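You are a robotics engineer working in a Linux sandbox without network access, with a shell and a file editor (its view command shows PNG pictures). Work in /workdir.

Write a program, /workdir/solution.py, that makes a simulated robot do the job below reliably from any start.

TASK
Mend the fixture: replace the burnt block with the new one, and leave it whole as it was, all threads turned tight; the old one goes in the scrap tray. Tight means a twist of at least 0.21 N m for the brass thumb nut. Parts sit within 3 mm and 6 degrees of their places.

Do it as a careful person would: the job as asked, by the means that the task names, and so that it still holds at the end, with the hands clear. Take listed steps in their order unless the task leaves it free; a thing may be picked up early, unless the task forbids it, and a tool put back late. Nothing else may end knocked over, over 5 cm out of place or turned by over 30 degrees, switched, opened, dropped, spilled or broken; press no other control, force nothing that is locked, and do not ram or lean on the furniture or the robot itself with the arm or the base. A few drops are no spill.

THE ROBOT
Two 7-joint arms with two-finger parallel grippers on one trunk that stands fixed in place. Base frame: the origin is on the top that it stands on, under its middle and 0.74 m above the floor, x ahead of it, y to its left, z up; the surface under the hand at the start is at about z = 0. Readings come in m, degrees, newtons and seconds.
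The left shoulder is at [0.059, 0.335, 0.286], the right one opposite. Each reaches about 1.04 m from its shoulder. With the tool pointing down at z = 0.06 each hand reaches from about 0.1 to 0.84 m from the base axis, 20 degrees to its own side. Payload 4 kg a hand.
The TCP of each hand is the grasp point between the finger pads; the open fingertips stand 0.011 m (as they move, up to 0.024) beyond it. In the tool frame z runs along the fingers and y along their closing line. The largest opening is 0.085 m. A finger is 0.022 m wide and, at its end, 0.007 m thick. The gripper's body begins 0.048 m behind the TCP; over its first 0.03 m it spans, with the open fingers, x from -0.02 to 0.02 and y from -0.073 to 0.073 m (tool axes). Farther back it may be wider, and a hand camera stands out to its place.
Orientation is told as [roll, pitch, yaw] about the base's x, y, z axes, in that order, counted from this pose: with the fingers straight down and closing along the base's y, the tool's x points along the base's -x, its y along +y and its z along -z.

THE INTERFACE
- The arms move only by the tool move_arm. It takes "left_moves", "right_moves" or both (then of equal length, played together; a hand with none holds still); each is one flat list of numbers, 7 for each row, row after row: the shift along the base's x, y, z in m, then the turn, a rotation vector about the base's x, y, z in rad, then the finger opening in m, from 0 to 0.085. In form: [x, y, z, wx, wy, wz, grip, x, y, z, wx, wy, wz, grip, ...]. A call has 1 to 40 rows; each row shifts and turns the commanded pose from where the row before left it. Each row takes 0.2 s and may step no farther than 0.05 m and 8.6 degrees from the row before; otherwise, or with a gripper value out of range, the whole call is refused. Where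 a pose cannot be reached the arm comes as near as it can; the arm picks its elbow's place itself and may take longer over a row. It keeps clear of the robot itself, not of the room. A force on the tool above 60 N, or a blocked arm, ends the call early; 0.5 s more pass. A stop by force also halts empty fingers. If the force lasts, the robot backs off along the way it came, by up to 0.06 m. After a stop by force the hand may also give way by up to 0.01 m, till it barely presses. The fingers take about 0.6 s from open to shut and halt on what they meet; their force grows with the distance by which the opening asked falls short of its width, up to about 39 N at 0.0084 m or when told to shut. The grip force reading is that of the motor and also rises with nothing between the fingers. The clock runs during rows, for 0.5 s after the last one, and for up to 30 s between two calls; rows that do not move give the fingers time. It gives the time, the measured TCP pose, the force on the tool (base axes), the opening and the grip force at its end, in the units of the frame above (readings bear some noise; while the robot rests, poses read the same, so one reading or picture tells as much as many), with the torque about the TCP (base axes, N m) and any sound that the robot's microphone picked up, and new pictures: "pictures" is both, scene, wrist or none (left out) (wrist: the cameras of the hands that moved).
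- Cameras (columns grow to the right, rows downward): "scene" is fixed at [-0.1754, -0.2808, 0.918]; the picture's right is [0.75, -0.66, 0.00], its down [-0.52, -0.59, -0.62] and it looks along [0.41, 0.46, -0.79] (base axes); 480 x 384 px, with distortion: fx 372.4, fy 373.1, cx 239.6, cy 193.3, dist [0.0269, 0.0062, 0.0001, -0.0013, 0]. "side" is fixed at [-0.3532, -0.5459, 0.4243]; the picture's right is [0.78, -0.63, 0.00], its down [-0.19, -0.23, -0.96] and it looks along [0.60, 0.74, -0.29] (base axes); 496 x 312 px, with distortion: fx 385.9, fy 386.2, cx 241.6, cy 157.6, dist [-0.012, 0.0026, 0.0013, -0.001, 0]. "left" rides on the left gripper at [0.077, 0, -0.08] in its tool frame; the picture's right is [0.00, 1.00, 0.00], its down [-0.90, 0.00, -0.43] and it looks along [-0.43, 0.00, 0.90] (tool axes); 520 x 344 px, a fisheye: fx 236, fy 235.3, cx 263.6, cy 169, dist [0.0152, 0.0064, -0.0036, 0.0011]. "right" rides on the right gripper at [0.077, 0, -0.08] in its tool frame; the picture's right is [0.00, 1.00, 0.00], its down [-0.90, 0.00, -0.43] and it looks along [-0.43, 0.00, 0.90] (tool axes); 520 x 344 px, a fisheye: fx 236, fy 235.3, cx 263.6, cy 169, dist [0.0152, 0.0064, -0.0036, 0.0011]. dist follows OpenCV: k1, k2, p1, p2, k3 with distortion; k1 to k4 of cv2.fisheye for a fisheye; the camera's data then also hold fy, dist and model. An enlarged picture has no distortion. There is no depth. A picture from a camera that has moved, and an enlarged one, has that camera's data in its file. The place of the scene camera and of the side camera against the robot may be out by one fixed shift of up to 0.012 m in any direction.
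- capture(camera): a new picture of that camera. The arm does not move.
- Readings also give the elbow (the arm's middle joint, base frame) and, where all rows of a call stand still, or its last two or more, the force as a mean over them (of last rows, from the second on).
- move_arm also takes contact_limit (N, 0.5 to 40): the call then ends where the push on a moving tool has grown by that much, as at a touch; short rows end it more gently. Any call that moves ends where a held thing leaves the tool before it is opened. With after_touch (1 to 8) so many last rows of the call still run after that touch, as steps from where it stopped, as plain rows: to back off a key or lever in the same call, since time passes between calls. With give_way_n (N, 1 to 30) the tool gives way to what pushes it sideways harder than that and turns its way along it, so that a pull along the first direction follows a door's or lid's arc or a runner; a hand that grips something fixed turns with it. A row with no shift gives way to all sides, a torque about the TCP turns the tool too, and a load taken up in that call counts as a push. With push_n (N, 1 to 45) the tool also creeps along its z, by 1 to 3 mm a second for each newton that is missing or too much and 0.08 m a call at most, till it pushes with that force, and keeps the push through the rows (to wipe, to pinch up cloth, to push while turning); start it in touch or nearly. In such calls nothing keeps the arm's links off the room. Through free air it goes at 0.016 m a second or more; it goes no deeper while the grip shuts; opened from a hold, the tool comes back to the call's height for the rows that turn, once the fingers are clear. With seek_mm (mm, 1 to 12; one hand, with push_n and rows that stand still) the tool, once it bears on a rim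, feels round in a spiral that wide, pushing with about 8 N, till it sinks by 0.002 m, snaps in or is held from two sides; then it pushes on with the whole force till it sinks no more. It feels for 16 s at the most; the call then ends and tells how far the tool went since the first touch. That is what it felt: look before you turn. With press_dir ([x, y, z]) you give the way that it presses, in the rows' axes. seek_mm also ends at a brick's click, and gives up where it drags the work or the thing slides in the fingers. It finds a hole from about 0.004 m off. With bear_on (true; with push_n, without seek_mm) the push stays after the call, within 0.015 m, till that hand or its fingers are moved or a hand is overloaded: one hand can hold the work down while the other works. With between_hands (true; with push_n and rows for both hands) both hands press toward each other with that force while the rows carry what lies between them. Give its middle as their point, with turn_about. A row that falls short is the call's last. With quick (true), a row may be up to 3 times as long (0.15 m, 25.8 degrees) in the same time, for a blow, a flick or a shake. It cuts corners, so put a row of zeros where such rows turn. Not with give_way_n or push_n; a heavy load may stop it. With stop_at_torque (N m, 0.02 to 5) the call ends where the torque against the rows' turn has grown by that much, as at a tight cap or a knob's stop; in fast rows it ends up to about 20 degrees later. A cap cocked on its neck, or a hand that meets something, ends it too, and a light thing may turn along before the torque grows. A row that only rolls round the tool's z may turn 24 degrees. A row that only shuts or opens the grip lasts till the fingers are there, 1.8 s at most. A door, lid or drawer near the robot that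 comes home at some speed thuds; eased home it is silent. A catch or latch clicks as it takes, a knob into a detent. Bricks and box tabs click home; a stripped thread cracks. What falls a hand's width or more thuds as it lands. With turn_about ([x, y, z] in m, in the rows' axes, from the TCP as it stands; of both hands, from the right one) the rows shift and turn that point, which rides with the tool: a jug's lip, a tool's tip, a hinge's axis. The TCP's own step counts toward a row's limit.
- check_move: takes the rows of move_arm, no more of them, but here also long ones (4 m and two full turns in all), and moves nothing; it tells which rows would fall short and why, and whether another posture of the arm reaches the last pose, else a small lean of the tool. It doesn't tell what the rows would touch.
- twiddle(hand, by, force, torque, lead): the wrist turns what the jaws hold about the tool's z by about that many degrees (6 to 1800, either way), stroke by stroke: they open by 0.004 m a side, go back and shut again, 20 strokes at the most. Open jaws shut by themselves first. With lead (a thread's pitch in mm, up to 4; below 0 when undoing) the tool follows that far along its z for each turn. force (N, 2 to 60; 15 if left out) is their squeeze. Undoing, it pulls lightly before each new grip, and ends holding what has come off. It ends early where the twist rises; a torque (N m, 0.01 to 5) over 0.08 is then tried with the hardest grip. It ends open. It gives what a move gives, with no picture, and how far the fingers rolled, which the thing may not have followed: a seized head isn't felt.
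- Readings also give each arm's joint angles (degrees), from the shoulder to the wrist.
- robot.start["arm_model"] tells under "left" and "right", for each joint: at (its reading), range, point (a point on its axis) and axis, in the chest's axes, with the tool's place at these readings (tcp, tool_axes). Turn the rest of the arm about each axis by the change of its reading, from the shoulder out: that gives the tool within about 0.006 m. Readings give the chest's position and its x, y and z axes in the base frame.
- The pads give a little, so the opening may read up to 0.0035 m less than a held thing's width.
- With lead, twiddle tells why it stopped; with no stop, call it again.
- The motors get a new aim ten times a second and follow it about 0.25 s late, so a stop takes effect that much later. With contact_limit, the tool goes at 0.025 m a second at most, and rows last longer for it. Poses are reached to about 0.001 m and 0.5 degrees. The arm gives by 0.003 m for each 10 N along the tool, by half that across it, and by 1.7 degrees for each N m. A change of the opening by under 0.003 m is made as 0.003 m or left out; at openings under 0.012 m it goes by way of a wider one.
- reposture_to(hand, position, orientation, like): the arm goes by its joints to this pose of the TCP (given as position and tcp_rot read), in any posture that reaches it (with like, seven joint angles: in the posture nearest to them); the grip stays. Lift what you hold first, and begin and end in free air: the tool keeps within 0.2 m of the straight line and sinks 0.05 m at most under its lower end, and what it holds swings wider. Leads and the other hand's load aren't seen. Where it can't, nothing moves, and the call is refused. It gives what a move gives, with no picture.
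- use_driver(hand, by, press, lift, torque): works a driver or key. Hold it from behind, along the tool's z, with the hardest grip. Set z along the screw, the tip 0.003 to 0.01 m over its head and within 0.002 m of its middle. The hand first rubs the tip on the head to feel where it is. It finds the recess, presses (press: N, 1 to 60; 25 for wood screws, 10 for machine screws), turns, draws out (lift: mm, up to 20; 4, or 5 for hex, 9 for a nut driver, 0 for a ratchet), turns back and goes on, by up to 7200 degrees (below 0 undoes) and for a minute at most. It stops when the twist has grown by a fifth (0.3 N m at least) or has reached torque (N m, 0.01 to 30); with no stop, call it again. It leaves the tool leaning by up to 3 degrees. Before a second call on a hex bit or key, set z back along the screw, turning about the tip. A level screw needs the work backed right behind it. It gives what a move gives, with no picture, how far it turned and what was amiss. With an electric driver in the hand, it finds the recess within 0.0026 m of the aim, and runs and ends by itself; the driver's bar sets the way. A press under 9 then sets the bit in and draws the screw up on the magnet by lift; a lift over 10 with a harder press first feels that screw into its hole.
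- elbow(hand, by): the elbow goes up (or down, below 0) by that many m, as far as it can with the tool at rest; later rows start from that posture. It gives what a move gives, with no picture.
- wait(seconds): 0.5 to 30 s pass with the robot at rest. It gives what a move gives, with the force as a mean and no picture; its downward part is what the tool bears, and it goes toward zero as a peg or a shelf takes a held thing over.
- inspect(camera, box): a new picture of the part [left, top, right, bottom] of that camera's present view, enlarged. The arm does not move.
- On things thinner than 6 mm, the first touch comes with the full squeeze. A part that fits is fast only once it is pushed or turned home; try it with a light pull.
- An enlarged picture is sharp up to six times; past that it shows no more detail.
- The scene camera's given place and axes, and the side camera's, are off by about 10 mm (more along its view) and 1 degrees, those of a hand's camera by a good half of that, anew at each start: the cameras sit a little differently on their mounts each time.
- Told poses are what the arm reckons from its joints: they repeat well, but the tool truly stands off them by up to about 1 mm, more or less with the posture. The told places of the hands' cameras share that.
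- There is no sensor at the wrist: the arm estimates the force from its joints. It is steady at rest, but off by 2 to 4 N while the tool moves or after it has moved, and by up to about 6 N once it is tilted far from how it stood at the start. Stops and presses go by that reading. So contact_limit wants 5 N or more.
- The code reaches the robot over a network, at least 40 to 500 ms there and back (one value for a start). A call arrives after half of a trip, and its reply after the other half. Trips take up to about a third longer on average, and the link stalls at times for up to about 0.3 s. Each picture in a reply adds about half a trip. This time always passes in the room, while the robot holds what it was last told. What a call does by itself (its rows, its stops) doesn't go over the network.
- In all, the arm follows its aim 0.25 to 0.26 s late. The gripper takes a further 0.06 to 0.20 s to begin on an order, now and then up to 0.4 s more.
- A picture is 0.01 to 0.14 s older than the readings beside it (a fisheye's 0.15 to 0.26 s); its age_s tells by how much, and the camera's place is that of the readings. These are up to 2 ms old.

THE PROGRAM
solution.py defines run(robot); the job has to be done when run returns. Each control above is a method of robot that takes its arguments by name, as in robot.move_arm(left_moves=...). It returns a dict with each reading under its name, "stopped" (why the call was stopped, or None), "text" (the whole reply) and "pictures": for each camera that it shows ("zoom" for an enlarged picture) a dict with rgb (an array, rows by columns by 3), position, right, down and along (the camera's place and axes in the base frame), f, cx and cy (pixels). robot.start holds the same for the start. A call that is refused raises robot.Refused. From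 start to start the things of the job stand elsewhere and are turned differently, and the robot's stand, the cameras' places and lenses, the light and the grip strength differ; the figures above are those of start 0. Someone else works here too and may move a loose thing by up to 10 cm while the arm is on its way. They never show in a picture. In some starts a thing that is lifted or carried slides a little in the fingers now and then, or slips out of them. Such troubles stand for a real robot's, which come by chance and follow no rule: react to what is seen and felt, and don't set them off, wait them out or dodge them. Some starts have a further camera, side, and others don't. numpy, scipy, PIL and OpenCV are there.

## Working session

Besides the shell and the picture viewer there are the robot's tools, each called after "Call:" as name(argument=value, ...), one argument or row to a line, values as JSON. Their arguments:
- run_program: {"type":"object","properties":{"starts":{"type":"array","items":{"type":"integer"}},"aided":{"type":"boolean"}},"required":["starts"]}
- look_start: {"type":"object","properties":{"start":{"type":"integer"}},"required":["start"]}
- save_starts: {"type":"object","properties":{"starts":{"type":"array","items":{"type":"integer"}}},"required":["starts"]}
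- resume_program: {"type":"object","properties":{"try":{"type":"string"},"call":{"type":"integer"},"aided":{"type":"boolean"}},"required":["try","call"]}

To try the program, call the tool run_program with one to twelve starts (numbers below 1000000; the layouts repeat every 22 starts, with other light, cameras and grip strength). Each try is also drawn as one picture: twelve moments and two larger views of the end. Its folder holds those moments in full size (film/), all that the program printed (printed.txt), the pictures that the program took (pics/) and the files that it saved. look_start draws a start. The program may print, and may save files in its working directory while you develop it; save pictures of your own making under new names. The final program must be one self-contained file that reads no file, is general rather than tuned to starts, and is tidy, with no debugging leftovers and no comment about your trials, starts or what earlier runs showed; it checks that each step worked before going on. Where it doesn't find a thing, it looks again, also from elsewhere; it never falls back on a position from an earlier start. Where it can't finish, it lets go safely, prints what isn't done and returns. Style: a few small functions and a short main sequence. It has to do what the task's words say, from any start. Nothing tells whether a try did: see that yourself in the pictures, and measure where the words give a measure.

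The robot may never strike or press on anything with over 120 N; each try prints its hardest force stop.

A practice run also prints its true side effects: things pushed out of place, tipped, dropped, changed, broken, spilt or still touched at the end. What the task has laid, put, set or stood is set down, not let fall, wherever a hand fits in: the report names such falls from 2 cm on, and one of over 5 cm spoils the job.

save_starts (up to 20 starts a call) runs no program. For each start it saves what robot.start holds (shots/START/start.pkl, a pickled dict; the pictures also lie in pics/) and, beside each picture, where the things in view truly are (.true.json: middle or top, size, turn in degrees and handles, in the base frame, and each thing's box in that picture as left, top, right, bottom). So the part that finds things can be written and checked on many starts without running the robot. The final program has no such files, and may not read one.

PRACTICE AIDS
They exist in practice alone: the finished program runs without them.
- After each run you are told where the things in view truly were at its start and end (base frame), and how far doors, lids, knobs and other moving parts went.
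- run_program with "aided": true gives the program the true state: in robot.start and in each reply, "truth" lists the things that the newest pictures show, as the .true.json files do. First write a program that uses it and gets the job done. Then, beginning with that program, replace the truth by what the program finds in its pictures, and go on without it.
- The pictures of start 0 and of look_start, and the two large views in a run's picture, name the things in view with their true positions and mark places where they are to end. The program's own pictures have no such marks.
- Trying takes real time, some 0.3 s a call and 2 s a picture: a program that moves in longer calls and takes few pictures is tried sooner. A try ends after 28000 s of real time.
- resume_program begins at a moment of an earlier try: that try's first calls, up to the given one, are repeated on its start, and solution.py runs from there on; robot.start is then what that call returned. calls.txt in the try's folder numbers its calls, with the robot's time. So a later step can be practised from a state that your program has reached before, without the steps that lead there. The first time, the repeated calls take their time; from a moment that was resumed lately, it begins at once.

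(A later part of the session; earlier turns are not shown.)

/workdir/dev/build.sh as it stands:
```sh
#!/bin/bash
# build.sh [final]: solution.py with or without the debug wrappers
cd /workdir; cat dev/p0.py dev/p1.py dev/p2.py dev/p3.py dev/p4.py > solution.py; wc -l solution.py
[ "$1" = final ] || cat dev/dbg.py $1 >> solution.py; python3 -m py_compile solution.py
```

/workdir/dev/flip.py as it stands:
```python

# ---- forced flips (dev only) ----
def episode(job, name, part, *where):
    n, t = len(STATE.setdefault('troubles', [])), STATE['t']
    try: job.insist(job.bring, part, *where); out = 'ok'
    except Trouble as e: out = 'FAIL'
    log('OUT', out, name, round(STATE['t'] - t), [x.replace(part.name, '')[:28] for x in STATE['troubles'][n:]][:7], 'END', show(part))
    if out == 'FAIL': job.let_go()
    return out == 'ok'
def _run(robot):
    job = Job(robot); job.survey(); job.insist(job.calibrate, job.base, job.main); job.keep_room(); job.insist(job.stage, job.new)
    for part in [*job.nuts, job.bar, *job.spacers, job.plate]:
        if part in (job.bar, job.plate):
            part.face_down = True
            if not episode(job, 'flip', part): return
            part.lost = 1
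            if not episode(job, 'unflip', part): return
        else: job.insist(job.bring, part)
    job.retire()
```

```bash
cd /workdir/dev; cat p2.py p3.py
```

```text
class Part:
    """A box or a cylinder. Its frame rests `foot` above the bench, or as one of `tipped` (height, roll, pitch) tells.
    The fingers close along the y of that frame, or of one of `grips` in it, and reach `depth` beyond its origin.
    The part goes `entry` deep onto the fixture, into its `seat`."""

    def __init__(self, name, colour, size, foot, tipped=(), grips=(), seat=None, depth=0.0, entry=0.0, boss=0.0):
        self.name, self.colour, self.round, self.seat, self.entry = name, colour, size[0] == size[1], seat, entry
        self.on, self.local, self.lost, self.face_down = None, shift(x=9), 0, False
        self.width, half = size[1], np.array(size) / 2
        rim = circle(half[0], 0, 32) if self.round else grid([-half[0], half[0]], [-half[1], half[1]], [0])
        self.corners = np.vstack([rim + [0, 0, half[2]], rim - [0, 0, half[2]], circle(boss, -foot, 32 * (boss > 0))])
        self.solid = grid(*(np.linspace(-h, h, int(h / 0.006) + 2) for h in half[:2]), [-foot, half[2]])
        self.lies = [shift(z=z, roll=np.radians(roll), pitch=np.radians(pitch)) for z, roll, pitch in [(foot, 0, 0), *tipped]]
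        # The turns that leave it looking the same, the frames of the hand that take it, and what each of those costs.
        self.turns = shift(yaw=np.arange(0, 6.28, np.pi / 8 if self.round else np.pi))
        if name == 'spacer':
            self.turns = np.vstack([self.turns, self.turns @ shift(pitch=np.pi)])
        grip, shallow, aside, pitch, yaw = grid(range(len(grips) + 1), np.arange(0, min(depth + 0.004, 0.011), 0.002), [0, 1, -1],
                                                np.arange(24) * np.pi / 12, [0, np.pi]).T
        holds = np.array([np.eye(4), *grips])[grip.astype(int)] @ shift(pitch=pitch) @ shift(yaw=yaw)
        holds = holds @ shift(aside * max(0.006, half[0] / 2.5), z=finger_reach(self.span(holds)) - depth + shallow)
        clear = (placed(inv(holds), self.corners)[..., 2].max(1) < 0.055) & (abs(aside * np.sin(pitch)) * half[0] < 0.025)
        self.holds, self.hold_costs = holds[clear], (40 * shallow + 0.35 * abs(aside) + (grip > 0))[clear]
        self.plain_holds = holds[clear & (shallow == 0) & (aside == 0)]

    def span(self, holds):
        """The part's width between the fingers."""
        return np.ptp(placed(inv(holds), self.corners)[..., 1], axis=-1).round(4)

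    @property
    def frame(self):
        return self.local if self.on is None else self.on.frame @ self.local

    def note(self, at, on=None):
        """Notes where the part is, and on what it rides."""
        self.on, self.local, self.lost = on, at if on is None else inv(on.frame) @ at, 0

    def points(self):
        return placed(self.frame, self.corners)

    def stands(self):
        """Whether it stands upright on the bench, as far as is known."""
        return self.on is None and not self.lost and lean(self.frame @ self.turns).min() < 0.1

    def fit(self, views, at, free=(0, 1, 5), reach=0.008):
        """The share of the outline that is seen with the nearby frame that suits the pictures best, and that frame."""
        def residue(values):
            return np.concatenate([edge[3] * view.misfit(edge, moved(at, values, free)) for view, edge in edges] + [0.003 * values])

        for far in (reach, reach / 2, 0.002, 0.001):
            edges = [(view, view.edges(self, at, far)) for view in views]
            values = optimize.least_squares(residue, np.zeros(len(free)), loss='cauchy', f_scale=far / 4, x_scale=0.01, gtol=1e-14, max_nfev=12).x
            at = moved(at, values, free)
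        return np.mean([edge[3] * (abs(view.misfit(edge, at)) < 0.0007) for view, edge in edges]), at

    def refit(self, views, at, free=(0, 1, 5), tries=12):
        """The same, tried again from scattered frames as long as much of the outline stays unseen."""
        found = first = self.fit(views, at, free)
        for _ in range(tries):
            if found[0] < 0.75:
                jump = RANDOM.normal(0, [0.012, 0.012, 0.008, 0.3, 0.3, 0.15])[list(free)]
                found = best([found, self.fit(views, moved(found[1], jump, free), free)])
        return found if found[0] > first[0] + 0.08 else first


class View:
    """A picture of a hand camera, its colours counted against the bench's."""

    def __init__(self, picture, arm):
        self.picture, self.told = picture, np.eye(4)
        self.told[:3] = np.array([picture[key] for key in ('right', 'down', 'along', 'position')]).T
        self.camera = self.told @ arm.mount
        self.rgb = cv2.GaussianBlur(picture['rgb'].astype(np.float32), (0, 0), 0.8)
        tint = np.log((self.rgb + 6) / (arm.bench_colour + 6)).astype(np.float32)
        light, red, yellow = tint.mean(2), tint[..., 0] - tint[..., 1], (tint[..., 0] + tint[..., 1]) / 2 - tint[..., 2]
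        chroma = np.hypot(red, yellow)
        plain = light[(chroma < 0.1) & (abs(light) < 0.45)]
        light -= np.median(plain) if plain.size > 0.1 * light.size else 0
        grey, warm = 2 - chroma / 0.18, tint[..., 0] - tint[..., 2]
        patch = np.ones((int(0.06 * picture['f'] / max(self.camera[2, 3], 0.1)) | 1,) * 2)
        dark = np.minimum(-light, cv2.morphologyEx(light, cv2.MORPH_BLACKHAT, patch))  # A wide shadow is not dark.
        self.classes = dict(
            orange=np.minimum(red - 0.25 * yellow, yellow) / 0.3,
            yellow=(np.minimum(yellow, yellow - 1.3 * red) - 0.05) / 0.35,
            blue=(-yellow - 0.1) / 0.35,
            black=np.minimum(np.minimum((dark - 0.25) / 0.4, grey + 0.7), (0.22 - warm) / 0.1),
            brown=np.minimum(np.minimum(warm / 0.12, (0.65 - warm) / 0.15), (-light - 0.05) / 0.2),
            silver=np.minimum((light - 0.04) / 0.2, grey),
            bench=np.minimum(np.minimum(0.5 - light, light + 0.75) / 0.15, 2.2 - chroma / 0.1))

    def project(self, points, camera=None):
        local, picture = placed(inv(self.camera if camera is None else camera), points), self.picture
        scale = 1 / np.maximum(local[:, 2], 1e-3)
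        if picture.get('model') == 'fisheye':
            off = np.hypot(local[:, 0], local[:, 1]) + 1e-9
            angle = np.arctan2(off, local[:, 2]).clip(0, 1.5)
            scale = angle * np.polyval([*picture['dist'][::-1], 1], angle ** 2) / off
        return local[:, :2] * scale[:, None] * [picture['f'], picture.get('fy', picture['f'])] + [picture['cx'], picture['cy']]

    def sample(self, image, pixels):
        return cv2.remap(image, pixels.astype(np.float32), None, cv2.INTER_LINEAR, borderValue=(np.nan,) * 3)

    def commonest(self, points):
        """The colour that most of these points have."""
        colours = self.sample(self.rgb, self.project(points)[None])[0]
        tints = np.log(colours + 6) - 0.85 * np.log(colours + 6).mean(1, keepdims=True)
        alike = norm(tints[:, None] - tints, axis=2) < 0.03
        return np.median(colours[alike[alike.sum(1).argmax()]], axis=0)

    def pins(self, at):
        """How much the speckles on a block in that frame speak for its pins being on that side."""
        sight = self.camera[:3, 3] - at[:3, 3]
        size, image = int(0.003 * self.picture['f'] / norm(sight)) | 1, np.log(self.rgb + 6)
        speckles = size * np.sqrt(sum(cv2.cornerMinEigenVal(layer, size) for layer in cv2.split(image)).clip(0))
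        pixels = self.project(placed(at, grid(np.linspace(-0.026, 0.026, 14), np.linspace(-0.009, 0.009, 6), [0.013, 0.016])))
        return np.nan_to_num(self.sample(speckles, pixels[None]) - 0.3).mean() * max(0.2 + at[:3, 2] @ sight / norm(sight), 0)

    def boss(self, at):
        """How sharply the rim of a boss shows on the upper face of a nut in that frame."""
        face = at @ shift(z=0.008 * np.sign(at[2, 2]) - 0.0027)
        pixels = np.array([self.project(placed(face, circle(radius, 0, 32))) for radius in np.linspace(0.006, 0.009, 7)])
        return abs(np.diff(self.sample(np.log(self.rgb[..., 0] + 6), pixels), axis=0)).max(0).mean()

    def pads(self, at):
        """Whether the dark pads show on top of the nest plate in that frame."""
        pixels = self.project(placed(at, grid([-0.042, 0.042], [-0.015, 0.015], [0.006])))
        return self.sample(self.classes['blue'], pixels[None]).mean() < 0.6

    def edges(self, part, at, reach):
        """Points of the part's outline, their outward normals, the edges found along these and how clear those are."""
        pixels = self.project(placed(at, part.corners))
        hull = cv2.convexHull(pixels.astype(np.float32), returnPoints=False).ravel()
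        hull = np.r_[hull, hull[0]]
        sides = np.diff(pixels[hull], axis=0)
        ends = np.r_[0, np.cumsum(norm(sides, axis=1) * (np.diff(hull // 64) == 0))]  # A boss is an outline of its own.
        along = (np.arange(120) + 0.5) / 120 * ends[-1]
        points = np.c_[tuple(np.interp(along, ends, part.corners[hull, i]) for i in range(3))]
        normals = (sides[:, ::-1] * [1, -1] / norm(sides, axis=1, keepdims=True))[np.searchsorted(ends, along) - 1]
        per_metre = self.picture['f'] / placed(inv(self.camera) @ at, points)[:, 2].clip(0.05)
        steps = np.arange(-int(reach * per_metre.mean()) - 5, int(reach * per_metre.mean()) + 6)
        lines = self.project(placed(at, points))[:, None] + normals[:, None] * steps[:, None]
        profile = self.sample(self.classes[part.colour], lines)
        drop = ndimage.correlate1d(profile.clip(0, 1), [1, 1, 1, 0, 0, 0, -1, -1, -1], axis=1) / 3
        outside = ndimage.correlate1d(profile.clip(0, 1), [0, 0, 0, 0, 0, 0, 1, 1, 1], axis=1) / 3
        strength = norm(np.gradient(self.sample(self.rgb, lines), axis=1), axis=2)
        score = np.nan_to_num(drop.clip(0, 0.6) * (1.1 - outside) * np.sqrt(strength) * -np.gradient(profile.clip(-0.3), axis=1))
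        row, best = np.arange(len(points)), (score * (1 - 0.3 * (steps / steps[-1]) ** 2))[:, 4:-4].argmax(1) + 4
        before, peak, after = (score[row, best + i] for i in (-1, 0, 1))
        between = np.clip((before - after) / np.minimum(2 * (before - 2 * peak + after), -1e-6), -1, 1)
        clear = np.nan_to_num(np.minimum(drop[row, best] / 0.5, strength[row, best] / 5)).clip(0, 1)
        return points, normals / per_metre[:, None], lines[row, best] + normals * between[:, None], clear

    def misfit(self, edges, at, camera=None):
        points, normals, found, clear = edges
        return ((self.project(placed(at, points), camera) - found) * normals).sum(1)


class Bench:
    """A map of the bench top: where it is bare, and how high things stand on it."""
    CELL, CORNER, SHAPE = 0.0025, np.array([-0.25, -0.9]), (300, 760)

    def __init__(self):
        self.places = (self.CORNER + grid(*map(np.arange, self.SHAPE)) * self.CELL).reshape(*self.SHAPE, 2)
        self.bare, self.parts, self.kept, (x, y) = np.zeros(self.SHAPE, bool), [], [], self.places.transpose(2, 0, 1)
        # Nothing passes over the arms' feet or the mast, and the hand is wary of coming near them.
        self.tall = np.any([self.distance(foot - [back, 0]) < 0.049 for foot in FEET for back in (0, 0.03)], 0) | ((x < 0.031) & (abs(y) < 0.031))
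        # The arms' shoulders and the furniture on the wall overhang the bench.
        self.ceiling = np.select([np.minimum(*map(self.distance, FEET)) < 0.062, x > 0.38], [0.23, 0.28], 9)
        self.fixed = np.select([self.tall | (x < 0.065) & (abs(y) < 0.025), self.distance([0, 0]) < 0.055], [0.12, 0.07])

    def distance(self, place):
        return norm(self.places - place, axis=-1)

    def cells(self, points):
        index = ((points[..., :2] - self.CORNER) / self.CELL).round().astype(int).clip(0, np.array(self.SHAPE) - 1)
        return index[..., 0], index[..., 1]

    def from_above(self, view, image, z):
        pixels = view.project(np.c_[self.places.reshape(-1, 2), np.broadcast_to(z, self.SHAPE).ravel()])
        return np.nan_to_num(view.sample(image, pixels.reshape(*self.SHAPE, 2)))

    def widened(self, image, margin):
        return cv2.dilate(np.float32(image), cv2.getStructuringElement(cv2.MORPH_ELLIPSE, (2 * round(margin / self.CELL) + 1,) * 2))

    def cover(self, points, margin=0.0):
        """The cells under these points' convex hull."""
        cover = np.zeros(self.SHAPE, np.uint8)
        cv2.fillConvexPoly(cover, cv2.convexHull(np.int32(np.c_[self.cells(points)[::-1]])), 1)
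        return self.widened(cover, margin) > 0

    def note_bare(self, view):
        """Adds the wide, smooth stretches of the bench's colour in this picture."""
        light = np.log(cv2.GaussianBlur(view.rgb.mean(2), (0, 0), 0.8) + 6)
        smooth = self.from_above(view, np.float32((view.classes['bench'] > 0.5) & (np.hypot(*np.gradient(light)) < 0.035)), 0) > 0.5
        rays = self.places - view.camera[:2, 3]
        for foot in FEET - view.camera[:2, 3]:
            smooth &= norm(rays * (rays @ foot / (rays ** 2).sum(-1)).clip(0, 1)[..., None] - foot, axis=-1) > 0.05
        labels, count = ndimage.label(ndimage.binary_opening(smooth, iterations=2))
        each = np.arange(count + 1)
        likeness = ndimage.mean(self.from_above(view, view.classes['bench'], 0), labels, each)  # Walls and paper are a little off.
        self.bare |= ((np.bincount(labels.ravel()) * self.CELL ** 2 > 0.015) & (likeness > 1.7) & (each > 0))[labels]

    def note_strangers(self, eyes):
        """Takes all else that isn't bare, or hidden by a part, for a thing that stands the higher the wider it is."""
        known = np.zeros(self.SHAPE, bool)
        for points in (part.points() for part in self.parts):
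            eye = min(eyes, key=lambda eye: norm(eye - points[0]))
            known |= self.cover(np.vstack([points, eye + (points - eye) * eye[2] / (eye[2] - points[:, 2:])]), 0.03)
        height = 0.02 + 3 * ndimage.distance_transform_edt(~self.bare) * self.CELL
        behind_stand = abs(self.places[..., 0] + 0.06) < 0.06
        self.fixed = np.maximum(self.fixed, np.select([self.bare | known, behind_stand], [0, height.clip(0, 0.05)], height))
        y, top = self.places[..., 1], np.r_[self.places[self.bare, 1], -0.4, 0.4]
        self.ceiling[(y < top.min()) | (y > top.max())] = -1  # Shelves may stand right at the bench's ends.

    def tops(self, parts):
        """How high these parts stand, cell by cell."""
        tops = np.zeros(self.SHAPE)
        for part in parts:
            cover = self.cover(part.points()) * part.points()[:, 2].max()
            if 'tray' in part.name:
                cover[ndimage.binary_erosion(cover, iterations=2)] = 0.004
            tops = np.maximum(tops, cover)
        return tops

    def update(self, without=None, margin=0.01, caution=1):
        """Maps how high all but this part and the held ones stand, with a margin and with a wider one.
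        With less caution, things that are not of the job count as lower."""
        tops = self.tops(part for part in self.parts if part is not without and not isinstance(part.on, Arm))
        self.heights = np.maximum(self.widened(np.maximum(tops, caution * self.fixed) * ~self.tall, margin), self.tall)
        self.wary = np.maximum(self.widened(np.maximum(tops, self.fixed), 0.01), self.widened(self.tall, 0.038))

    def room(self, points, headroom=0.0):
        """How far these points, as a group, stand above what lies under them; -1 if they meet an overhang."""
        cells, z = self.cells(points), points[..., 2]
        return np.where(z + headroom > self.ceiling[cells], -1, z - self.heights[cells]).min(-1)

    def near(self, points):
        """The share of these points that come near something."""
        return (points[..., 2] < self.wary[self.cells(points)]).mean(-1)

    def ways_out(self, part):
        """The short shifts that take the part farthest from all that stands higher than its underside, the best first."""
        free, ways = self.heights < part.points()[:, 2].min() + 0.006, circle(0.04, 0, 16)
        room = ndimage.distance_transform_edt(free) - ndimage.distance_transform_edt(~free)
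        return ways[np.argsort(-sum(room[self.cells(placed(part.frame, part.solid) + share * ways[:, None])].min(1) for share in (0.5, 1)))[:7]]

    def spots(self, part, lie):
        """Frames on bare bench where the part lies that way, well away from all else and from where it is, the nearest first."""
        taken = [other.points() for other in self.parts if other is not part] + [points for width, points in self.kept if width != part.width]
        taken = np.any([self.cover(points, 0.015) for points in taken], 0)
        room = ndimage.distance_transform_edt(self.bare & ~taken & (self.fixed == 0) & (self.places[..., 0] > -0.07)) * self.CELL
        places = self.places[::7, ::7][((room > part.width / 2 + 0.012) & (self.places[..., 0] < 0.32))[::7, ::7]]
        spots = shift(*places.T[..., None], yaw=np.arange(0, 6.28, np.pi / (8 if part.round else 12))).reshape(-1, 4, 4) @ lie
        spots = spots[(room[self.cells(placed(spots, part.solid))].min(-1) > 0.012) & (apart(spots, part.frame) > 0.015)]
        return spots[np.argsort(apart(spots, part.frame))]

    def search(self, views, part, lie, where=True, level=None):
        """The score and frame with which the part and its riders stand out best in these cells, on that level or else on what lies there."""
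        mean = lambda image, kernel: cv2.filter2D(np.float32(image), -1, np.float32(kernel / kernel.sum()))
        shown = lambda colour, z: np.mean([self.from_above(view, view.classes[colour].clip(0, 1), z) for view in views], 0)
        group = [(part, np.eye(4))] + [(rider, rider.local) for rider in self.parts if rider.on is part and rider.colour in ('blue', 'yellow')]
        others = [other for other in self.parts if part not in (other, other.on) and not other.lost]
        tops, found = self.tops(others) * (part.seat is not None), []
        floor = tops if level is None else np.full(self.SHAPE, level)
        trust = where * (self.places[..., 0] < 0.39) * np.select([self.fixed == 0, self.fixed < 0.07], [1, 0.6])
        for other in others:
            if other.colour == part.colour:
                trust[self.cover(other.points(), 0.005)] = 0
            elif other.colour == 'brown' and part.colour == 'black':  # The scorch is black, too.
                trust[self.cover(other.points(), 0.005)] *= 0.45
        colours = [shown(one.colour, floor + lie[2, 3] + at[2, 3]) * trust for one, at in group]
        bare = np.maximum(shown('bench', 0), tops > 0)
        for turned in shift(yaw=np.arange(0, 0.1 if part.round and abs(lie[2, 2]) > 0.9 else np.pi, 0.1)) @ lie:
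            shapes = [self.cover(placed(turned @ at, one.corners) + [*self.places[64, 64], 0])[:129, :129] for one, at in group]
            bands = [self.widened(shape, 0.03) - self.widened(shape, 0.012) for shape in shapes]
            score = np.mean([mean(colour, shape) - mean(colour, band) for colour, shape, band in zip(colours, shapes, bands)], 0)
            score *= np.sqrt(mean(bare, bands[0]).clip(0.1))
            found.append((score.max(), shift(*self.places.reshape(-1, 2)[score.argmax()], floor.flat[score.argmax()]) @ turned))
        return best(found)
```

```bash
cd /workdir; mkdir -p dev/old13; cp dev/p?.py dev/old13/; dev/build.sh dev/flip.py
```

```text
1069 solution.py
```

Call:
run_program(
  starts=[215,205,2,18,6,3,11,14],
  aided=true,
)

```text
start 215: the program ran to its end; ended at 1480 s after 642 calls; force stops 0; side effects: none; picture: runs/037_start215/film.png
truly, at the start (base frame, m): fixture base middle [0.216, 0.128, 0.071], turned -109.0 degrees; new block middle [0.077, -0.214, 0.015], turned -135.0 degrees; blue nest plate middle [0.216, 0.128, 0.083], turned -109.0 degrees; black spacer middle [0.24, 0.199, 0.1], turned -109.0 degrees; black spacer middle [0.192, 0.057, 0.1], turned -109.0 degrees; press bar middle [0.216, 0.128, 0.112], turned -109.0 degrees; brass thumb nut middle [0.24, 0.199, 0.133], turned -109.0 degrees; brass thumb nut middle [0.192, 0.057, 0.133], turned -109.0 degrees; burnt block middle [0.216, 0.128, 0.067], turned -109.0 degrees; scrap tray top [0.235, -0.21, 0.004], turned -90.0 degrees; bottom second small parts cabinet drawer middle [0.565, -0.052, 0.339], slid to 0.0 (shut 0.0, open 0.125); third second small parts cabinet drawer middle [0.565, -0.052, 0.412], slid to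 0.0 (shut 0.0, open 0.125); bottom third small parts cabinet drawer middle [0.565, -0.149, 0.339], slid to 0.0 (shut 0.0, open 0.125); third third small parts cabinet drawer middle [0.565, -0.149, 0.412], slid to 0.0 (shut 0.0, open 0.125); bottom left small parts cabinet drawer middle [0.565, 0.045, 0.339], slid to 0.0 (shut 0.0, open 0.125); third left small parts cabinet drawer middle [0.565, 0.045, 0.412], slid to 0.0 (shut 0.0, open 0.125)
truly, at the end (base frame, m): fixture base middle [0.216, 0.128, 0.071], turned -109.0 degrees; new block middle [0.152, -0.077, 0.015], turned -150.0 degrees; blue nest plate middle [0.224, -0.375, 0.006], turned 180.0 degrees; black spacer middle [0.31, -0.445, 0.015], turned 157.0 degrees; black spacer middle [0.012, 0.15, 0.015], turned -21.0 degrees; press bar middle [0.311, 0.029, 0.013], turned -120.0 degrees; brass thumb nut middle [0.222, 0.325, 0.008], turned -159.0 degrees; brass thumb nut middle [0.275, 0.29, 0.008], turned 178.0 degrees; burnt block middle [0.216, 0.128, 0.067], turned -109.0 degrees; scrap tray top [0.235, -0.21, 0.004], turned -90.0 degrees; top right small parts cabinet drawer middle [0.565, -0.246, 0.558], slid to 0.0 (shut 0.0, open 0.125); second right small parts cabinet drawer middle [0.565, -0.246, 0.485], slid to 0.0 (shut 0.0, open 0.125); top third small parts cabinet drawer middle [0.565, -0.149, 0.558], slid to 0.0 (shut 0.0, open 0.125); second third small parts cabinet drawer middle [0.565, -0.149, 0.485], slid to 0.0 (shut 0.0, open 0.125); third right small parts cabinet drawer middle [0.565, -0.246, 0.412], slid to 0.0 (shut 0.0, open 0.125); top second small parts cabinet drawer middle [0.565, -0.052, 0.558], slid to 0.0 (shut 0.0, open 0.125)
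truly, parts that move: bottom second small parts cabinet drawer slides from 0 (shut) to 125 (open) mm: 0 at the start, 0 to 0 on the way, 0 at the end; third second small parts cabinet drawer slides from 0 (shut) to 125 (open) mm: 0 at the start, 0 to 0 on the way, 0 at the end; bottom third small parts cabinet drawer slides from 0 (shut) to 125 (open) mm: 0 at the start, 0 to 0 on the way, 0 at the end; third third small parts cabinet drawer slides from 0 (shut) to 125 (open) mm: 0 at the start, 0 to 0 on the way, 0 at the end; bottom left small parts cabinet drawer slides from 0 (shut) to 125 (open) mm: 0 at the start, 0 to 0 on the way, 0 at the end; third left small parts cabinet drawer slides from 0 (shut) to 125 (open) mm: 0 at the start, 0 to 0 on the way, 0 at the end; third right small parts cabinet drawer slides from 0 (shut) to 125 (open) mm: 0 at the start, 0 to 0 on the way, 0 at the end; bottom right small parts cabinet drawer slides from 0 (shut) to 125 (open) mm: 0 at the start, 0 to 0 on the way, 0 at the end
t 1479.8 troubles 3 ['the arm was stopped on its way', 'the hand met something', 'the nest plate does not rest whe']

start 205: the program ran to its end; ended at 1381 s after 560 calls; force stops 0; side effects: none; picture: runs/037_start205/film.png
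truly, at the start (base frame, m): fixture base middle [0.255, 0.046, 0.071], turned -89.0 degrees; new block middle [-0.006, -0.158, 0.015], turned 99.0 degrees; blue nest plate middle [0.255, 0.046, 0.083], turned -89.0 degrees; black spacer middle [0.254, 0.121, 0.1], turned -89.0 degrees; black spacer middle [0.257, -0.029, 0.1], turned -89.0 degrees; press bar middle [0.255, 0.046, 0.112], turned -89.0 degrees; brass thumb nut middle [0.254, 0.121, 0.133], turned -89.0 degrees; brass thumb nut middle [0.257, -0.029, 0.133], turned -89.0 degrees; burnt block middle [0.255, 0.046, 0.067], turned -89.0 degrees; scrap tray top [0.235, -0.31, 0.004], turned -90.0 degrees; third second small parts cabinet drawer middle [0.565, -0.152, 0.412], slid to 0.0 (shut 0.0, open 0.125); bottom second small parts cabinet drawer middle [0.565, -0.152, 0.339], slid to 0.0 (shut 0.0, open 0.125); third third small parts cabinet drawer middle [0.565, -0.249, 0.412], slid to 0.0 (shut 0.0, open 0.125); bottom third small parts cabinet drawer middle [0.565, -0.249, 0.339], slid to 0.0 (shut 0.0, open 0.125); second second small parts cabinet drawer middle [0.565, -0.152, 0.485], slid to 0.0 (shut 0.0, open 0.125); second third small parts cabinet drawer middle [0.565, -0.249, 0.485], slid to 0.0 (shut 0.0, open 0.125)
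truly, at the end (base frame, m): fixture base middle [0.255, 0.046, 0.071], turned -89.0 degrees; new block middle [0.205, -0.165, 0.015], turned 120.0 degrees; blue nest plate middle [0.31, 0.342, 0.006], turned 165.0 degrees; black spacer middle [0.048, -0.112, 0.015], turned -158.0 degrees; black spacer middle [0.31, -0.182, 0.015], turned -135.0 degrees; press bar middle [0.31, 0.22, 0.013], turned -45.0 degrees; brass thumb nut middle [0.118, -0.218, 0.008], turned 157.0 degrees; brass thumb nut middle [0.292, -0.13, 0.008], turned 179.0 degrees; burnt block middle [0.255, 0.046, 0.067], turned -89.0 degrees; scrap tray top [0.235, -0.31, 0.004], turned -90.0 degrees; top right small parts cabinet drawer middle [0.565, -0.346, 0.558], slid to 0.0 (shut 0.0, open 0.125); top third small parts cabinet drawer middle [0.565, -0.249, 0.558], slid to 0.0 (shut 0.0, open 0.125); second right small parts cabinet drawer middle [0.565, -0.346, 0.485], slid to 0.0 (shut 0.0, open 0.125); second third small parts cabinet drawer middle [0.565, -0.249, 0.485], slid to 0.0 (shut 0.0, open 0.125); top second small parts cabinet drawer middle [0.565, -0.152, 0.558], slid to 0.0 (shut 0.0, open 0.125); second second small parts cabinet drawer middle [0.565, -0.152, 0.485], slid to 0.0 (shut 0.0, open 0.125)
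truly, parts that move: third second small parts cabinet drawer slides from 0 (shut) to 125 (open) mm: 0 at the start, 0 to 0 on the way, 0 at the end; bottom second small parts cabinet drawer slides from 0 (shut) to 125 (open) mm: 0 at the start, 0 to 0 on the way, 0 at the end; third third small parts cabinet drawer slides from 0 (shut) to 125 (open) mm: 0 at the start, 0 to 0 on the way, 0 at the end; bottom third small parts cabinet drawer slides from 0 (shut) to 125 (open) mm: 0 at the start, 0 to 0 on the way, 0 at the end; second second small parts cabinet drawer slides from 0 (shut) to 125 (open) mm: 0 at the start, 0 to 0 on the way, 0 at the end; second third small parts cabinet drawer slides from 0 (shut) to 125 (open) mm: 0 at the start, 0 to 0 on the way, 0 at the end; second right small parts cabinet drawer slides from 0 (shut) to 125 (open) mm: 0 at the start, 0 to 0 on the way, 0 at the end; third right small parts cabinet drawer slides from 0 (shut) to 125 (open) mm: 0 at the start, 0 to 0 on the way, 0 at the end
t 1380.5 troubles 2 ['the nest plate does not rest whe', 'the new block has been moved']

start 2: the program ran to its end; ended at 1193 s after 583 calls; force stops 0; side effects: none; picture: runs/037_start2/film.png
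truly, at the start (base frame, m): fixture base middle [0.151, 0.572, 0.071], turned -79.0 degrees; new block middle [0.293, 0.425, 0.015], turned 60.0 degrees; blue nest plate middle [0.151, 0.572, 0.083], turned -79.0 degrees; black spacer middle [0.137, 0.645, 0.1], turned -79.0 degrees; black spacer middle [0.166, 0.498, 0.1], turned -79.0 degrees; press bar middle [0.151, 0.572, 0.112], turned -79.0 degrees; brass thumb nut middle [0.137, 0.645, 0.133], turned -79.0 degrees; brass thumb nut middle [0.166, 0.498, 0.133], turned -79.0 degrees; burnt block middle [0.151, 0.572, 0.067], turned -79.0 degrees; scrap tray top [0.095, 0.174, 0.004], turned 96.0 degrees; bottom right small parts cabinet drawer middle [0.565, 0.154, 0.339], slid to 0.0 (shut 0.0, open 0.125); third right small parts cabinet drawer middle [0.565, 0.154, 0.412], slid to 0.0 (shut 0.0, open 0.125); second right small parts cabinet drawer middle [0.565, 0.154, 0.485], slid to 0.0 (shut 0.0, open 0.125); bottom third small parts cabinet drawer middle [0.565, 0.251, 0.339], slid to 0.0 (shut 0.0, open 0.125); third third small parts cabinet drawer middle [0.565, 0.251, 0.412], slid to 0.0 (shut 0.0, open 0.125); top right small parts cabinet drawer middle [0.565, 0.154, 0.558], slid to 0.0 (shut 0.0, open 0.125)
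truly, at the end (base frame, m): fixture base middle [0.151, 0.572, 0.071], turned -79.0 degrees; new block middle [0.311, 0.763, 0.015], turned 120.0 degrees; blue nest plate middle [0.292, 0.641, 0.006], turned 120.0 degrees; black spacer middle [0.188, 0.799, 0.015], turned -68.0 degrees; black spacer middle [0.013, 0.746, 0.015], turned -45.0 degrees; press bar middle [0.241, -0.007, 0.013], turned -120.0 degrees; brass thumb nut middle [0.135, 0.78, 0.008], turned -157.0 degrees; brass thumb nut middle [0.206, 0.746, 0.008], turned -136.0 degrees; burnt block middle [0.151, 0.572, 0.067], turned -79.0 degrees; scrap tray top [0.095, 0.174, 0.004], turned 96.0 degrees; top second small parts cabinet drawer middle [0.565, 0.348, 0.558], slid to 0.0 (shut 0.0, open 0.125); top third small parts cabinet drawer middle [0.565, 0.251, 0.558], slid to 0.0 (shut 0.0, open 0.125); top left small parts cabinet drawer middle [0.565, 0.445, 0.558], slid to 0.0 (shut 0.0, open 0.125); second second small parts cabinet drawer middle [0.565, 0.348, 0.485], slid to 0.0 (shut 0.0, open 0.125); second third small parts cabinet drawer middle [0.565, 0.251, 0.485], slid to 0.0 (shut 0.0, open 0.125); top right small parts cabinet drawer middle [0.565, 0.154, 0.558], slid to 0.0 (shut 0.0, open 0.125)
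truly, parts that move: bottom right small parts cabinet drawer slides from 0 (shut) to 125 (open) mm: 0 at the start, 0 to 0 on the way, 0 at the end; third right small parts cabinet drawer slides from 0 (shut) to 125 (open) mm: 0 at the start, 0 to 0 on the way, 0 at the end; second right small parts cabinet drawer slides from 0 (shut) to 125 (open) mm: 0 at the start, 0 to 0 on the way, 0 at the end; bottom third small parts cabinet drawer slides from 0 (shut) to 125 (open) mm: 0 at the start, 0 to 0 on the way, 0 at the end; third third small parts cabinet drawer slides from 0 (shut) to 125 (open) mm: 0 at the start, 0 to 0 on the way, 0 at the end; top right small parts cabinet drawer slides from 0 (shut) to 125 (open) mm: 0 at the start, 0 to 0 on the way, 0 at the end; second second small parts cabinet drawer slides from 0 (shut) to 125 (open) mm: 0 at the start, 0 to 0 on the way, 0 at the end; third second small parts cabinet drawer slides from 0 (shut) to 125 (open) mm: 0 at the start, 0 to 0 on the way, 0 at the end
t 1192.7 troubles 3 ['the fingers missed the press bar', 'the nest plate does not rest whe', 'the new block has been moved']

start 18: the program ran to its end; ended at 1420 s after 625 calls; force stops 0; side effects: none; picture: runs/037_start18/film.png
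truly, at the start (base frame, m): fixture base middle [0.151, 0.589, 0.071], turned -141.0 degrees; new block middle [0.012, 0.212, 0.015], turned -127.0 degrees; blue nest plate middle [0.151, 0.589, 0.083], turned -141.0 degrees; black spacer middle [0.209, 0.636, 0.1], turned -141.0 degrees; black spacer middle [0.093, 0.541, 0.1], turned -141.0 degrees; press bar middle [0.151, 0.589, 0.112], turned -141.0 degrees; brass thumb nut middle [0.209, 0.636, 0.133], turned -141.0 degrees; brass thumb nut middle [0.093, 0.541, 0.133], turned -141.0 degrees; burnt block middle [0.151, 0.589, 0.067], turned -141.0 degrees; scrap tray top [0.185, 0.14, 0.004], turned -90.0 degrees; bottom right small parts cabinet drawer middle [0.515, 0.104, 0.339], slid to 0.0 (shut 0.0, open 0.125); third right small parts cabinet drawer middle [0.515, 0.104, 0.412], slid to 0.0 (shut 0.0, open 0.125); second right small parts cabinet drawer middle [0.515, 0.104, 0.485], slid to 0.0 (shut 0.0, open 0.125); bottom third small parts cabinet drawer middle [0.515, 0.201, 0.339], slid to 0.0 (shut 0.0, open 0.125); third third small parts cabinet drawer middle [0.515, 0.201, 0.412], slid to 0.0 (shut 0.0, open 0.125); second third small parts cabinet drawer middle [0.515, 0.201, 0.485], slid to 0.0 (shut 0.0, open 0.125)
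truly, at the end (base frame, m): fixture base middle [0.151, 0.589, 0.071], turned -141.0 degrees; new block middle [0.31, 0.203, 0.015], turned 180.0 degrees; blue nest plate middle [0.31, -0.078, 0.006], turned -135.0 degrees; black spacer middle [0.311, 0.535, 0.015], turned -158.0 degrees; black spacer middle [0.31, 0.587, 0.015], turned -158.0 degrees; press bar middle [0.221, -0.043, 0.013], turned -135.0 degrees; brass thumb nut middle [0.311, 0.796, 0.008], turned 90.0 degrees; brass thumb nut middle [-0.022, 0.781, 0.008], turned 179.0 degrees; burnt block middle [0.151, 0.589, 0.067], turned -141.0 degrees; scrap tray top [0.185, 0.14, 0.004], turned -90.0 degrees; top second small parts cabinet drawer middle [0.515, 0.298, 0.558], slid to 0.0 (shut 0.0, open 0.125); top left small parts cabinet drawer middle [0.515, 0.395, 0.558], slid to 0.0 (shut 0.0, open 0.125); top third small parts cabinet drawer middle [0.515, 0.201, 0.558], slid to 0.0 (shut 0.0, open 0.125); second second small parts cabinet drawer middle [0.515, 0.298, 0.485], slid to 0.0 (shut 0.0, open 0.125); second left small parts cabinet drawer middle [0.515, 0.395, 0.485], slid to 0.0 (shut 0.0, open 0.125); second third small parts cabinet drawer middle [0.515, 0.201, 0.485], slid to 0.0 (shut 0.0, open 0.125)
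truly, parts that move: bottom right small parts cabinet drawer slides from 0 (shut) to 125 (open) mm: 0 at the start, 0 to 0 on the way, 0 at the end; third right small parts cabinet drawer slides from 0 (shut) to 125 (open) mm: 0 at the start, 0 to 0 on the way, 0 at the end; second right small parts cabinet drawer slides from 0 (shut) to 125 (open) mm: 0 at the start, 0 to 0 on the way, 0 at the end; bottom third small parts cabinet drawer slides from 0 (shut) to 125 (open) mm: 0 at the start, 0 to 0 on the way, 0 at the end; third third small parts cabinet drawer slides from 0 (shut) to 125 (open) mm: 0 at the start, 0 to 0 on the way, 0 at the end; second third small parts cabinet drawer slides from 0 (shut) to 125 (open) mm: 0 at the start, 0 to 0 on the way, 0 at the end; second second small parts cabinet drawer slides from 0 (shut) to 125 (open) mm: 0 at the start, 0 to 0 on the way, 0 at the end; third second small parts cabinet drawer slides from 0 (shut) to 125 (open) mm: 0 at the start, 0 to 0 on the way, 0 at the end
DROP thumb nut put [0.3006 0.7336 0.1141]
t 1419.7 troubles 3 ['the arm was stopped on its way', 'the nest plate does not rest whe']

start 6: the program ran to its end; ended at 1258 s after 523 calls; force stops 0; side effects: none; picture: runs/037_start6/film.png
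truly, at the start (base frame, m): fixture base middle [0.187, 0.057, 0.071], turned -93.0 degrees; new block middle [-0.038, -0.107, 0.015], turned 103.0 degrees; blue nest plate middle [0.187, 0.057, 0.083], turned -93.0 degrees; black spacer middle [0.191, 0.131, 0.1], turned -93.0 degrees; black spacer middle [0.183, -0.018, 0.1], turned -93.0 degrees; press bar middle [0.187, 0.057, 0.112], turned -93.0 degrees; brass thumb nut middle [0.191, 0.131, 0.133], turned -93.0 degrees; brass thumb nut middle [0.183, -0.018, 0.133], turned -93.0 degrees; burnt block middle [0.187, 0.057, 0.067], turned -93.0 degrees; scrap tray top [0.146, -0.187, 0.004], turned -94.0 degrees; bottom second small parts cabinet drawer middle [0.515, -0.101, 0.339], slid to 0.0 (shut 0.0, open 0.125); third second small parts cabinet drawer middle [0.515, -0.101, 0.412], slid to 0.0 (shut 0.0, open 0.125); bottom third small parts cabinet drawer middle [0.515, -0.198, 0.339], slid to 0.0 (shut 0.0, open 0.125); third third small parts cabinet drawer middle [0.515, -0.198, 0.412], slid to 0.0 (shut 0.0, open 0.125); second second small parts cabinet drawer middle [0.515, -0.101, 0.485], slid to 0.0 (shut 0.0, open 0.125); second third small parts cabinet drawer middle [0.515, -0.198, 0.485], slid to 0.0 (shut 0.0, open 0.125)
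truly, at the end (base frame, m): fixture base middle [0.187, 0.056, 0.071], turned -93.0 degrees; new block middle [0.275, -0.113, 0.015], turned 105.0 degrees; blue nest plate middle [0.031, 0.167, 0.006], turned 120.0 degrees; black spacer middle [0.294, 0.08, 0.015], turned -111.0 degrees; black spacer middle [0.292, 0.028, 0.015], turned 139.0 degrees; press bar middle [0.224, 0.254, 0.013], turned 135.0 degrees; brass thumb nut middle [0.31, -0.199, 0.008], turned 134.0 degrees; brass thumb nut middle [0.276, 0.29, 0.008], turned 136.0 degrees; burnt block middle [0.187, 0.056, 0.067], turned -93.0 degrees; scrap tray top [0.146, -0.187, 0.004], turned -94.0 degrees; top right small parts cabinet drawer middle [0.515, -0.295, 0.558], slid to 0.0 (shut 0.0, open 0.125); top third small parts cabinet drawer middle [0.515, -0.198, 0.558], slid to 0.0 (shut 0.0, open 0.125); second right small parts cabinet drawer middle [0.515, -0.295, 0.485], slid to 0.0 (shut 0.0, open 0.125); second third small parts cabinet drawer middle [0.515, -0.198, 0.485], slid to 0.0 (shut 0.0, open 0.125); top second small parts cabinet drawer middle [0.515, -0.101, 0.558], slid to 0.0 (shut 0.0, open 0.125); third right small parts cabinet drawer middle [0.515, -0.295, 0.412], slid to 0.0 (shut 0.0, open 0.125)
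truly, parts that move: bottom second small parts cabinet drawer slides from 0 (shut) to 125 (open) mm: 0 at the start, 0 to 0 on the way, 0 at the end; third second small parts cabinet drawer slides from 0 (shut) to 125 (open) mm: 0 at the start, 0 to 0 on the way, 0 at the end; bottom third small parts cabinet drawer slides from 0 (shut) to 125 (open) mm: 0 at the start, 0 to 0 on the way, 0 at the end; third third small parts cabinet drawer slides from 0 (shut) to 125 (open) mm: 0 at the start, 0 to 0 on the way, 0 at the end; second second small parts cabinet drawer slides from 0 (shut) to 125 (open) mm: 0 at the start, 0 to 0 on the way, 0 at the end; second third small parts cabinet drawer slides from 0 (shut) to 125 (open) mm: 0 at the start, 0 to 0 on the way, 0 at the end; second right small parts cabinet drawer slides from 0 (shut) to 125 (open) mm: 0 at the start, 0 to 0 on the way, 0 at the end; third right small parts cabinet drawer slides from 0 (shut) to 125 (open) mm: 0 at the start, 0 to 0 on the way, 0 at the end
t 1258.3 troubles 0 []

start 3: the program ran to its end; ended at 1304 s after 614 calls; force stops 0; side effects: none; picture: runs/037_start3/film.png
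truly, at the start (base frame, m): fixture base middle [0.186, 0.592, 0.071], turned -98.0 degrees; new block middle [0.068, 0.136, 0.015], turned -179.0 degrees; blue nest plate middle [0.186, 0.592, 0.083], turned -98.0 degrees; black spacer middle [0.197, 0.667, 0.1], turned -98.0 degrees; black spacer middle [0.175, 0.518, 0.1], turned -98.0 degrees; press bar middle [0.186, 0.592, 0.112], turned -98.0 degrees; brass thumb nut middle [0.197, 0.667, 0.133], turned -98.0 degrees; brass thumb nut middle [0.175, 0.518, 0.133], turned -98.0 degrees; burnt block middle [0.186, 0.592, 0.067], turned -98.0 degrees; scrap tray top [0.235, 0.19, 0.004], turned -90.0 degrees; bottom right small parts cabinet drawer middle [0.565, 0.154, 0.339], slid to 0.0 (shut 0.0, open 0.125); third right small parts cabinet drawer middle [0.565, 0.154, 0.412], slid to 0.0 (shut 0.0, open 0.125); bottom third small parts cabinet drawer middle [0.565, 0.251, 0.339], slid to 0.0 (shut 0.0, open 0.125); second right small parts cabinet drawer middle [0.565, 0.154, 0.485], slid to 0.0 (shut 0.0, open 0.125); third third small parts cabinet drawer middle [0.565, 0.251, 0.412], slid to 0.0 (shut 0.0, open 0.125); top right small parts cabinet drawer middle [0.565, 0.154, 0.558], slid to 0.0 (shut 0.0, open 0.125)
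truly, at the end (base frame, m): fixture base middle [0.186, 0.592, 0.071], turned -98.0 degrees; new block middle [0.134, 0.062, 0.015], turned 150.0 degrees; blue nest plate middle [0.013, 0.728, 0.006], turned -90.0 degrees; black spacer middle [0.291, 0.815, 0.015], turned -114.0 degrees; black spacer middle [0.292, 0.57, 0.015], turned -90.0 degrees; press bar middle [0.24, -0.025, 0.013], turned -135.0 degrees; brass thumb nut middle [0.1, 0.832, 0.008], turned -159.0 degrees; brass thumb nut middle [0.083, 0.763, 0.008], turned -156.0 degrees; burnt block middle [0.186, 0.592, 0.067], turned -98.0 degrees; scrap tray top [0.235, 0.19, 0.004], turned -90.0 degrees; top second small parts cabinet drawer middle [0.565, 0.348, 0.558], slid to 0.0 (shut 0.0, open 0.125); top left small parts cabinet drawer middle [0.565, 0.445, 0.558], slid to 0.0 (shut 0.0, open 0.125); second second small parts cabinet drawer middle [0.565, 0.348, 0.485], slid to 0.0 (shut 0.0, open 0.125); second third small parts cabinet drawer middle [0.565, 0.251, 0.485], slid to 0.0 (shut 0.0, open 0.125); top right small parts cabinet drawer middle [0.565, 0.154, 0.558], slid to 0.0 (shut 0.0, open 0.125); second left small parts cabinet drawer middle [0.565, 0.445, 0.485], slid to 0.0 (shut 0.0, open 0.125)
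truly, parts that move: bottom right small parts cabinet drawer slides from 0 (shut) to 125 (open) mm: 0 at the start, 0 to 0 on the way, 0 at the end; third right small parts cabinet drawer slides from 0 (shut) to 125 (open) mm: 0 at the start, 0 to 0 on the way, 0 at the end; bottom third small parts cabinet drawer slides from 0 (shut) to 125 (open) mm: 0 at the start, 0 to 0 on the way, 0 at the end; second right small parts cabinet drawer slides from 0 (shut) to 125 (open) mm: 0 at the start, 0 to 0 on the way, 0 at the end; third third small parts cabinet drawer slides from 0 (shut) to 125 (open) mm: 0 at the start, 0 to 0 on the way, 0 at the end; top right small parts cabinet drawer slides from 0 (shut) to 125 (open) mm: 0 at the start, 0 to 0 on the way, 0 at the end; second second small parts cabinet drawer slides from 0 (shut) to 125 (open) mm: 0 at the start, 0 to 0 on the way, 0 at the end; third second small parts cabinet drawer slides from 0 (shut) to 125 (open) mm: 0 at the start, 0 to 0 on the way, 0 at the end
t 1303.7 troubles 2 ['the nest plate does not rest whe', 'the new block is not where it wa']

start 11: the program ran to its end; ended at 1168 s after 568 calls; force stops 0; side effects: none; picture: runs/037_start11/film.png
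truly, at the start (base frame, m): fixture base middle [0.192, -0.123, 0.071], turned 59.0 degrees; new block middle [0.159, 0.103, 0.015], turned 140.0 degrees; blue nest plate middle [0.192, -0.123, 0.083], turned 59.0 degrees; black spacer middle [0.153, -0.187, 0.1], turned 59.0 degrees; black spacer middle [0.231, -0.059, 0.1], turned 59.0 degrees; press bar middle [0.192, -0.123, 0.112], turned 59.0 degrees; brass thumb nut middle [0.153, -0.187, 0.133], turned 59.0 degrees; brass thumb nut middle [0.231, -0.059, 0.133], turned 59.0 degrees; burnt block middle [0.192, -0.123, 0.067], turned 59.0 degrees; scrap tray top [0.015, 0.16, 0.004], turned 90.0 degrees
truly, at the end (base frame, m): fixture base middle [0.192, -0.123, 0.071], turned 59.0 degrees; new block middle [0.257, 0.045, 0.015], turned 165.0 degrees; blue nest plate middle [0.206, -0.305, 0.006], turned 45.0 degrees; black spacer middle [0.117, 0.061, 0.015], turned -157.0 degrees; black spacer middle [0.275, -0.183, 0.015], turned 135.0 degrees; press bar middle [0.029, -0.148, 0.013], turned -120.0 degrees; brass thumb nut middle [0.136, 0.009, 0.008], turned -47.0 degrees; brass thumb nut middle [0.276, 0.184, 0.008], turned 112.0 degrees; burnt block middle [0.192, -0.123, 0.067], turned 59.0 degrees; scrap tray top [0.015, 0.16, 0.004], turned 90.0 degrees
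truly, parts that move: bottom left small parts cabinet drawer slides from 0 (shut) to 125 (open) mm: 0 at the start, 0 to 0 on the way, 0 at the end; bottom second small parts cabinet drawer slides from 0 (shut) to 125 (open) mm: 0 at the start, 0 to 0 on the way, 0 at the end; third left small parts cabinet drawer slides from 0 (shut) to 125 (open) mm: 0 at the start, 0 to 0 on the way, 0 at the end; third second small parts cabinet drawer slides from 0 (shut) to 125 (open) mm: 0 at the start, 0 to 0 on the way, 0 at the end
t 1168.0 troubles 2 ['the new block has been moved', 'the press bar does not rest wher']

start 14: the program ran to its end; ended at 1079 s after 503 calls; force stops 0; side effects: none; picture: runs/037_start14/film.png
truly, at the start (base frame, m): fixture base middle [0.252, 0.059, 0.071], turned -77.0 degrees; new block middle [0.059, -0.139, 0.015], turned 133.0 degrees; blue nest plate middle [0.252, 0.059, 0.083], turned -77.0 degrees; black spacer middle [0.234, 0.132, 0.1], turned -77.0 degrees; black spacer middle [0.269, -0.014, 0.1], turned -77.0 degrees; press bar middle [0.252, 0.059, 0.112], turned -77.0 degrees; brass thumb nut middle [0.234, 0.132, 0.133], turned -77.0 degrees; brass thumb nut middle [0.269, -0.014, 0.133], turned -77.0 degrees; burnt block middle [0.252, 0.059, 0.067], turned -77.0 degrees; scrap tray top [0.235, -0.31, 0.004], turned -90.0 degrees; third third small parts cabinet drawer middle [0.565, -0.249, 0.412], slid to 0.0 (shut 0.0, open 0.125); bottom third small parts cabinet drawer middle [0.565, -0.249, 0.339], slid to 0.0 (shut 0.0, open 0.125); third second small parts cabinet drawer middle [0.565, -0.152, 0.412], slid to 0.0 (shut 0.0, open 0.125); bottom second small parts cabinet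 drawer middle [0.565, -0.152, 0.339], slid to 0.0 (shut 0.0, open 0.125); second third small parts cabinet drawer middle [0.565, -0.249, 0.485], slid to 0.0 (shut 0.0, open 0.125); third right small parts cabinet drawer middle [0.565, -0.346, 0.412], slid to 0.0 (shut 0.0, open 0.125)
truly, at the end (base frame, m): fixture base middle [0.252, 0.059, 0.071], turned -77.0 degrees; new block middle [0.059, -0.139, 0.015], turned 133.0 degrees; blue nest plate middle [0.137, -0.026, 0.006], turned -60.0 degrees; black spacer middle [0.013, -0.182, 0.015], turned -158.0 degrees; black spacer middle [0.311, -0.182, 0.015], turned -135.0 degrees; press bar middle [0.31, 0.325, 0.013], turned 135.0 degrees; brass thumb nut middle [0.31, 0.221, 0.008], turned -136.0 degrees; brass thumb nut middle [0.136, -0.2, 0.008], turned 136.0 degrees; burnt block middle [0.252, 0.059, 0.067], turned -77.0 degrees; scrap tray top [0.235, -0.31, 0.004], turned -90.0 degrees; top right small parts cabinet drawer middle [0.565, -0.346, 0.558], slid to 0.0 (shut 0.0, open 0.125); top third small parts cabinet drawer middle [0.565, -0.249, 0.558], slid to 0.0 (shut 0.0, open 0.125); second right small parts cabinet drawer middle [0.565, -0.346, 0.485], slid to 0.0 (shut 0.0, open 0.125); second third small parts cabinet drawer middle [0.565, -0.249, 0.485], slid to 0.0 (shut 0.0, open 0.125); top second small parts cabinet drawer middle [0.565, -0.152, 0.558], slid to 0.0 (shut 0.0, open 0.125); second second small parts cabinet drawer middle [0.565, -0.152, 0.485], slid to 0.0 (shut 0.0, open 0.125)
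truly, parts that move: third third small parts cabinet drawer slides from 0 (shut) to 125 (open) mm: 0 at the start, 0 to 0 on the way, 0 at the end; bottom third small parts cabinet drawer slides from 0 (shut) to 125 (open) mm: 0 at the start, 0 to 0 on the way, 0 at the end; third second small parts cabinet drawer slides from 0 (shut) to 125 (open) mm: 0 at the start, 0 to 0 on the way, 0 at the end; bottom second small parts cabinet drawer slides from 0 (shut) to 125 (open) mm: 0 at the start, 0 to 0 on the way, 0 at the end; second third small parts cabinet drawer slides from 0 (shut) to 125 (open) mm: 0 at the start, 0 to 0 on the way, 0 at the end; third right small parts cabinet drawer slides from 0 (shut) to 125 (open) mm: 0 at the start, 0 to 0 on the way, 0 at the end; second right small parts cabinet drawer slides from 0 (shut) to 125 (open) mm: 0 at the start, 0 to 0 on the way, 0 at the end; top right small parts cabinet drawer slides from 0 (shut) to 125 (open) mm: 0 at the start, 0 to 0 on the way, 0 at the end
t 1079.3 troubles 1 ['the press bar does not rest wher']
```

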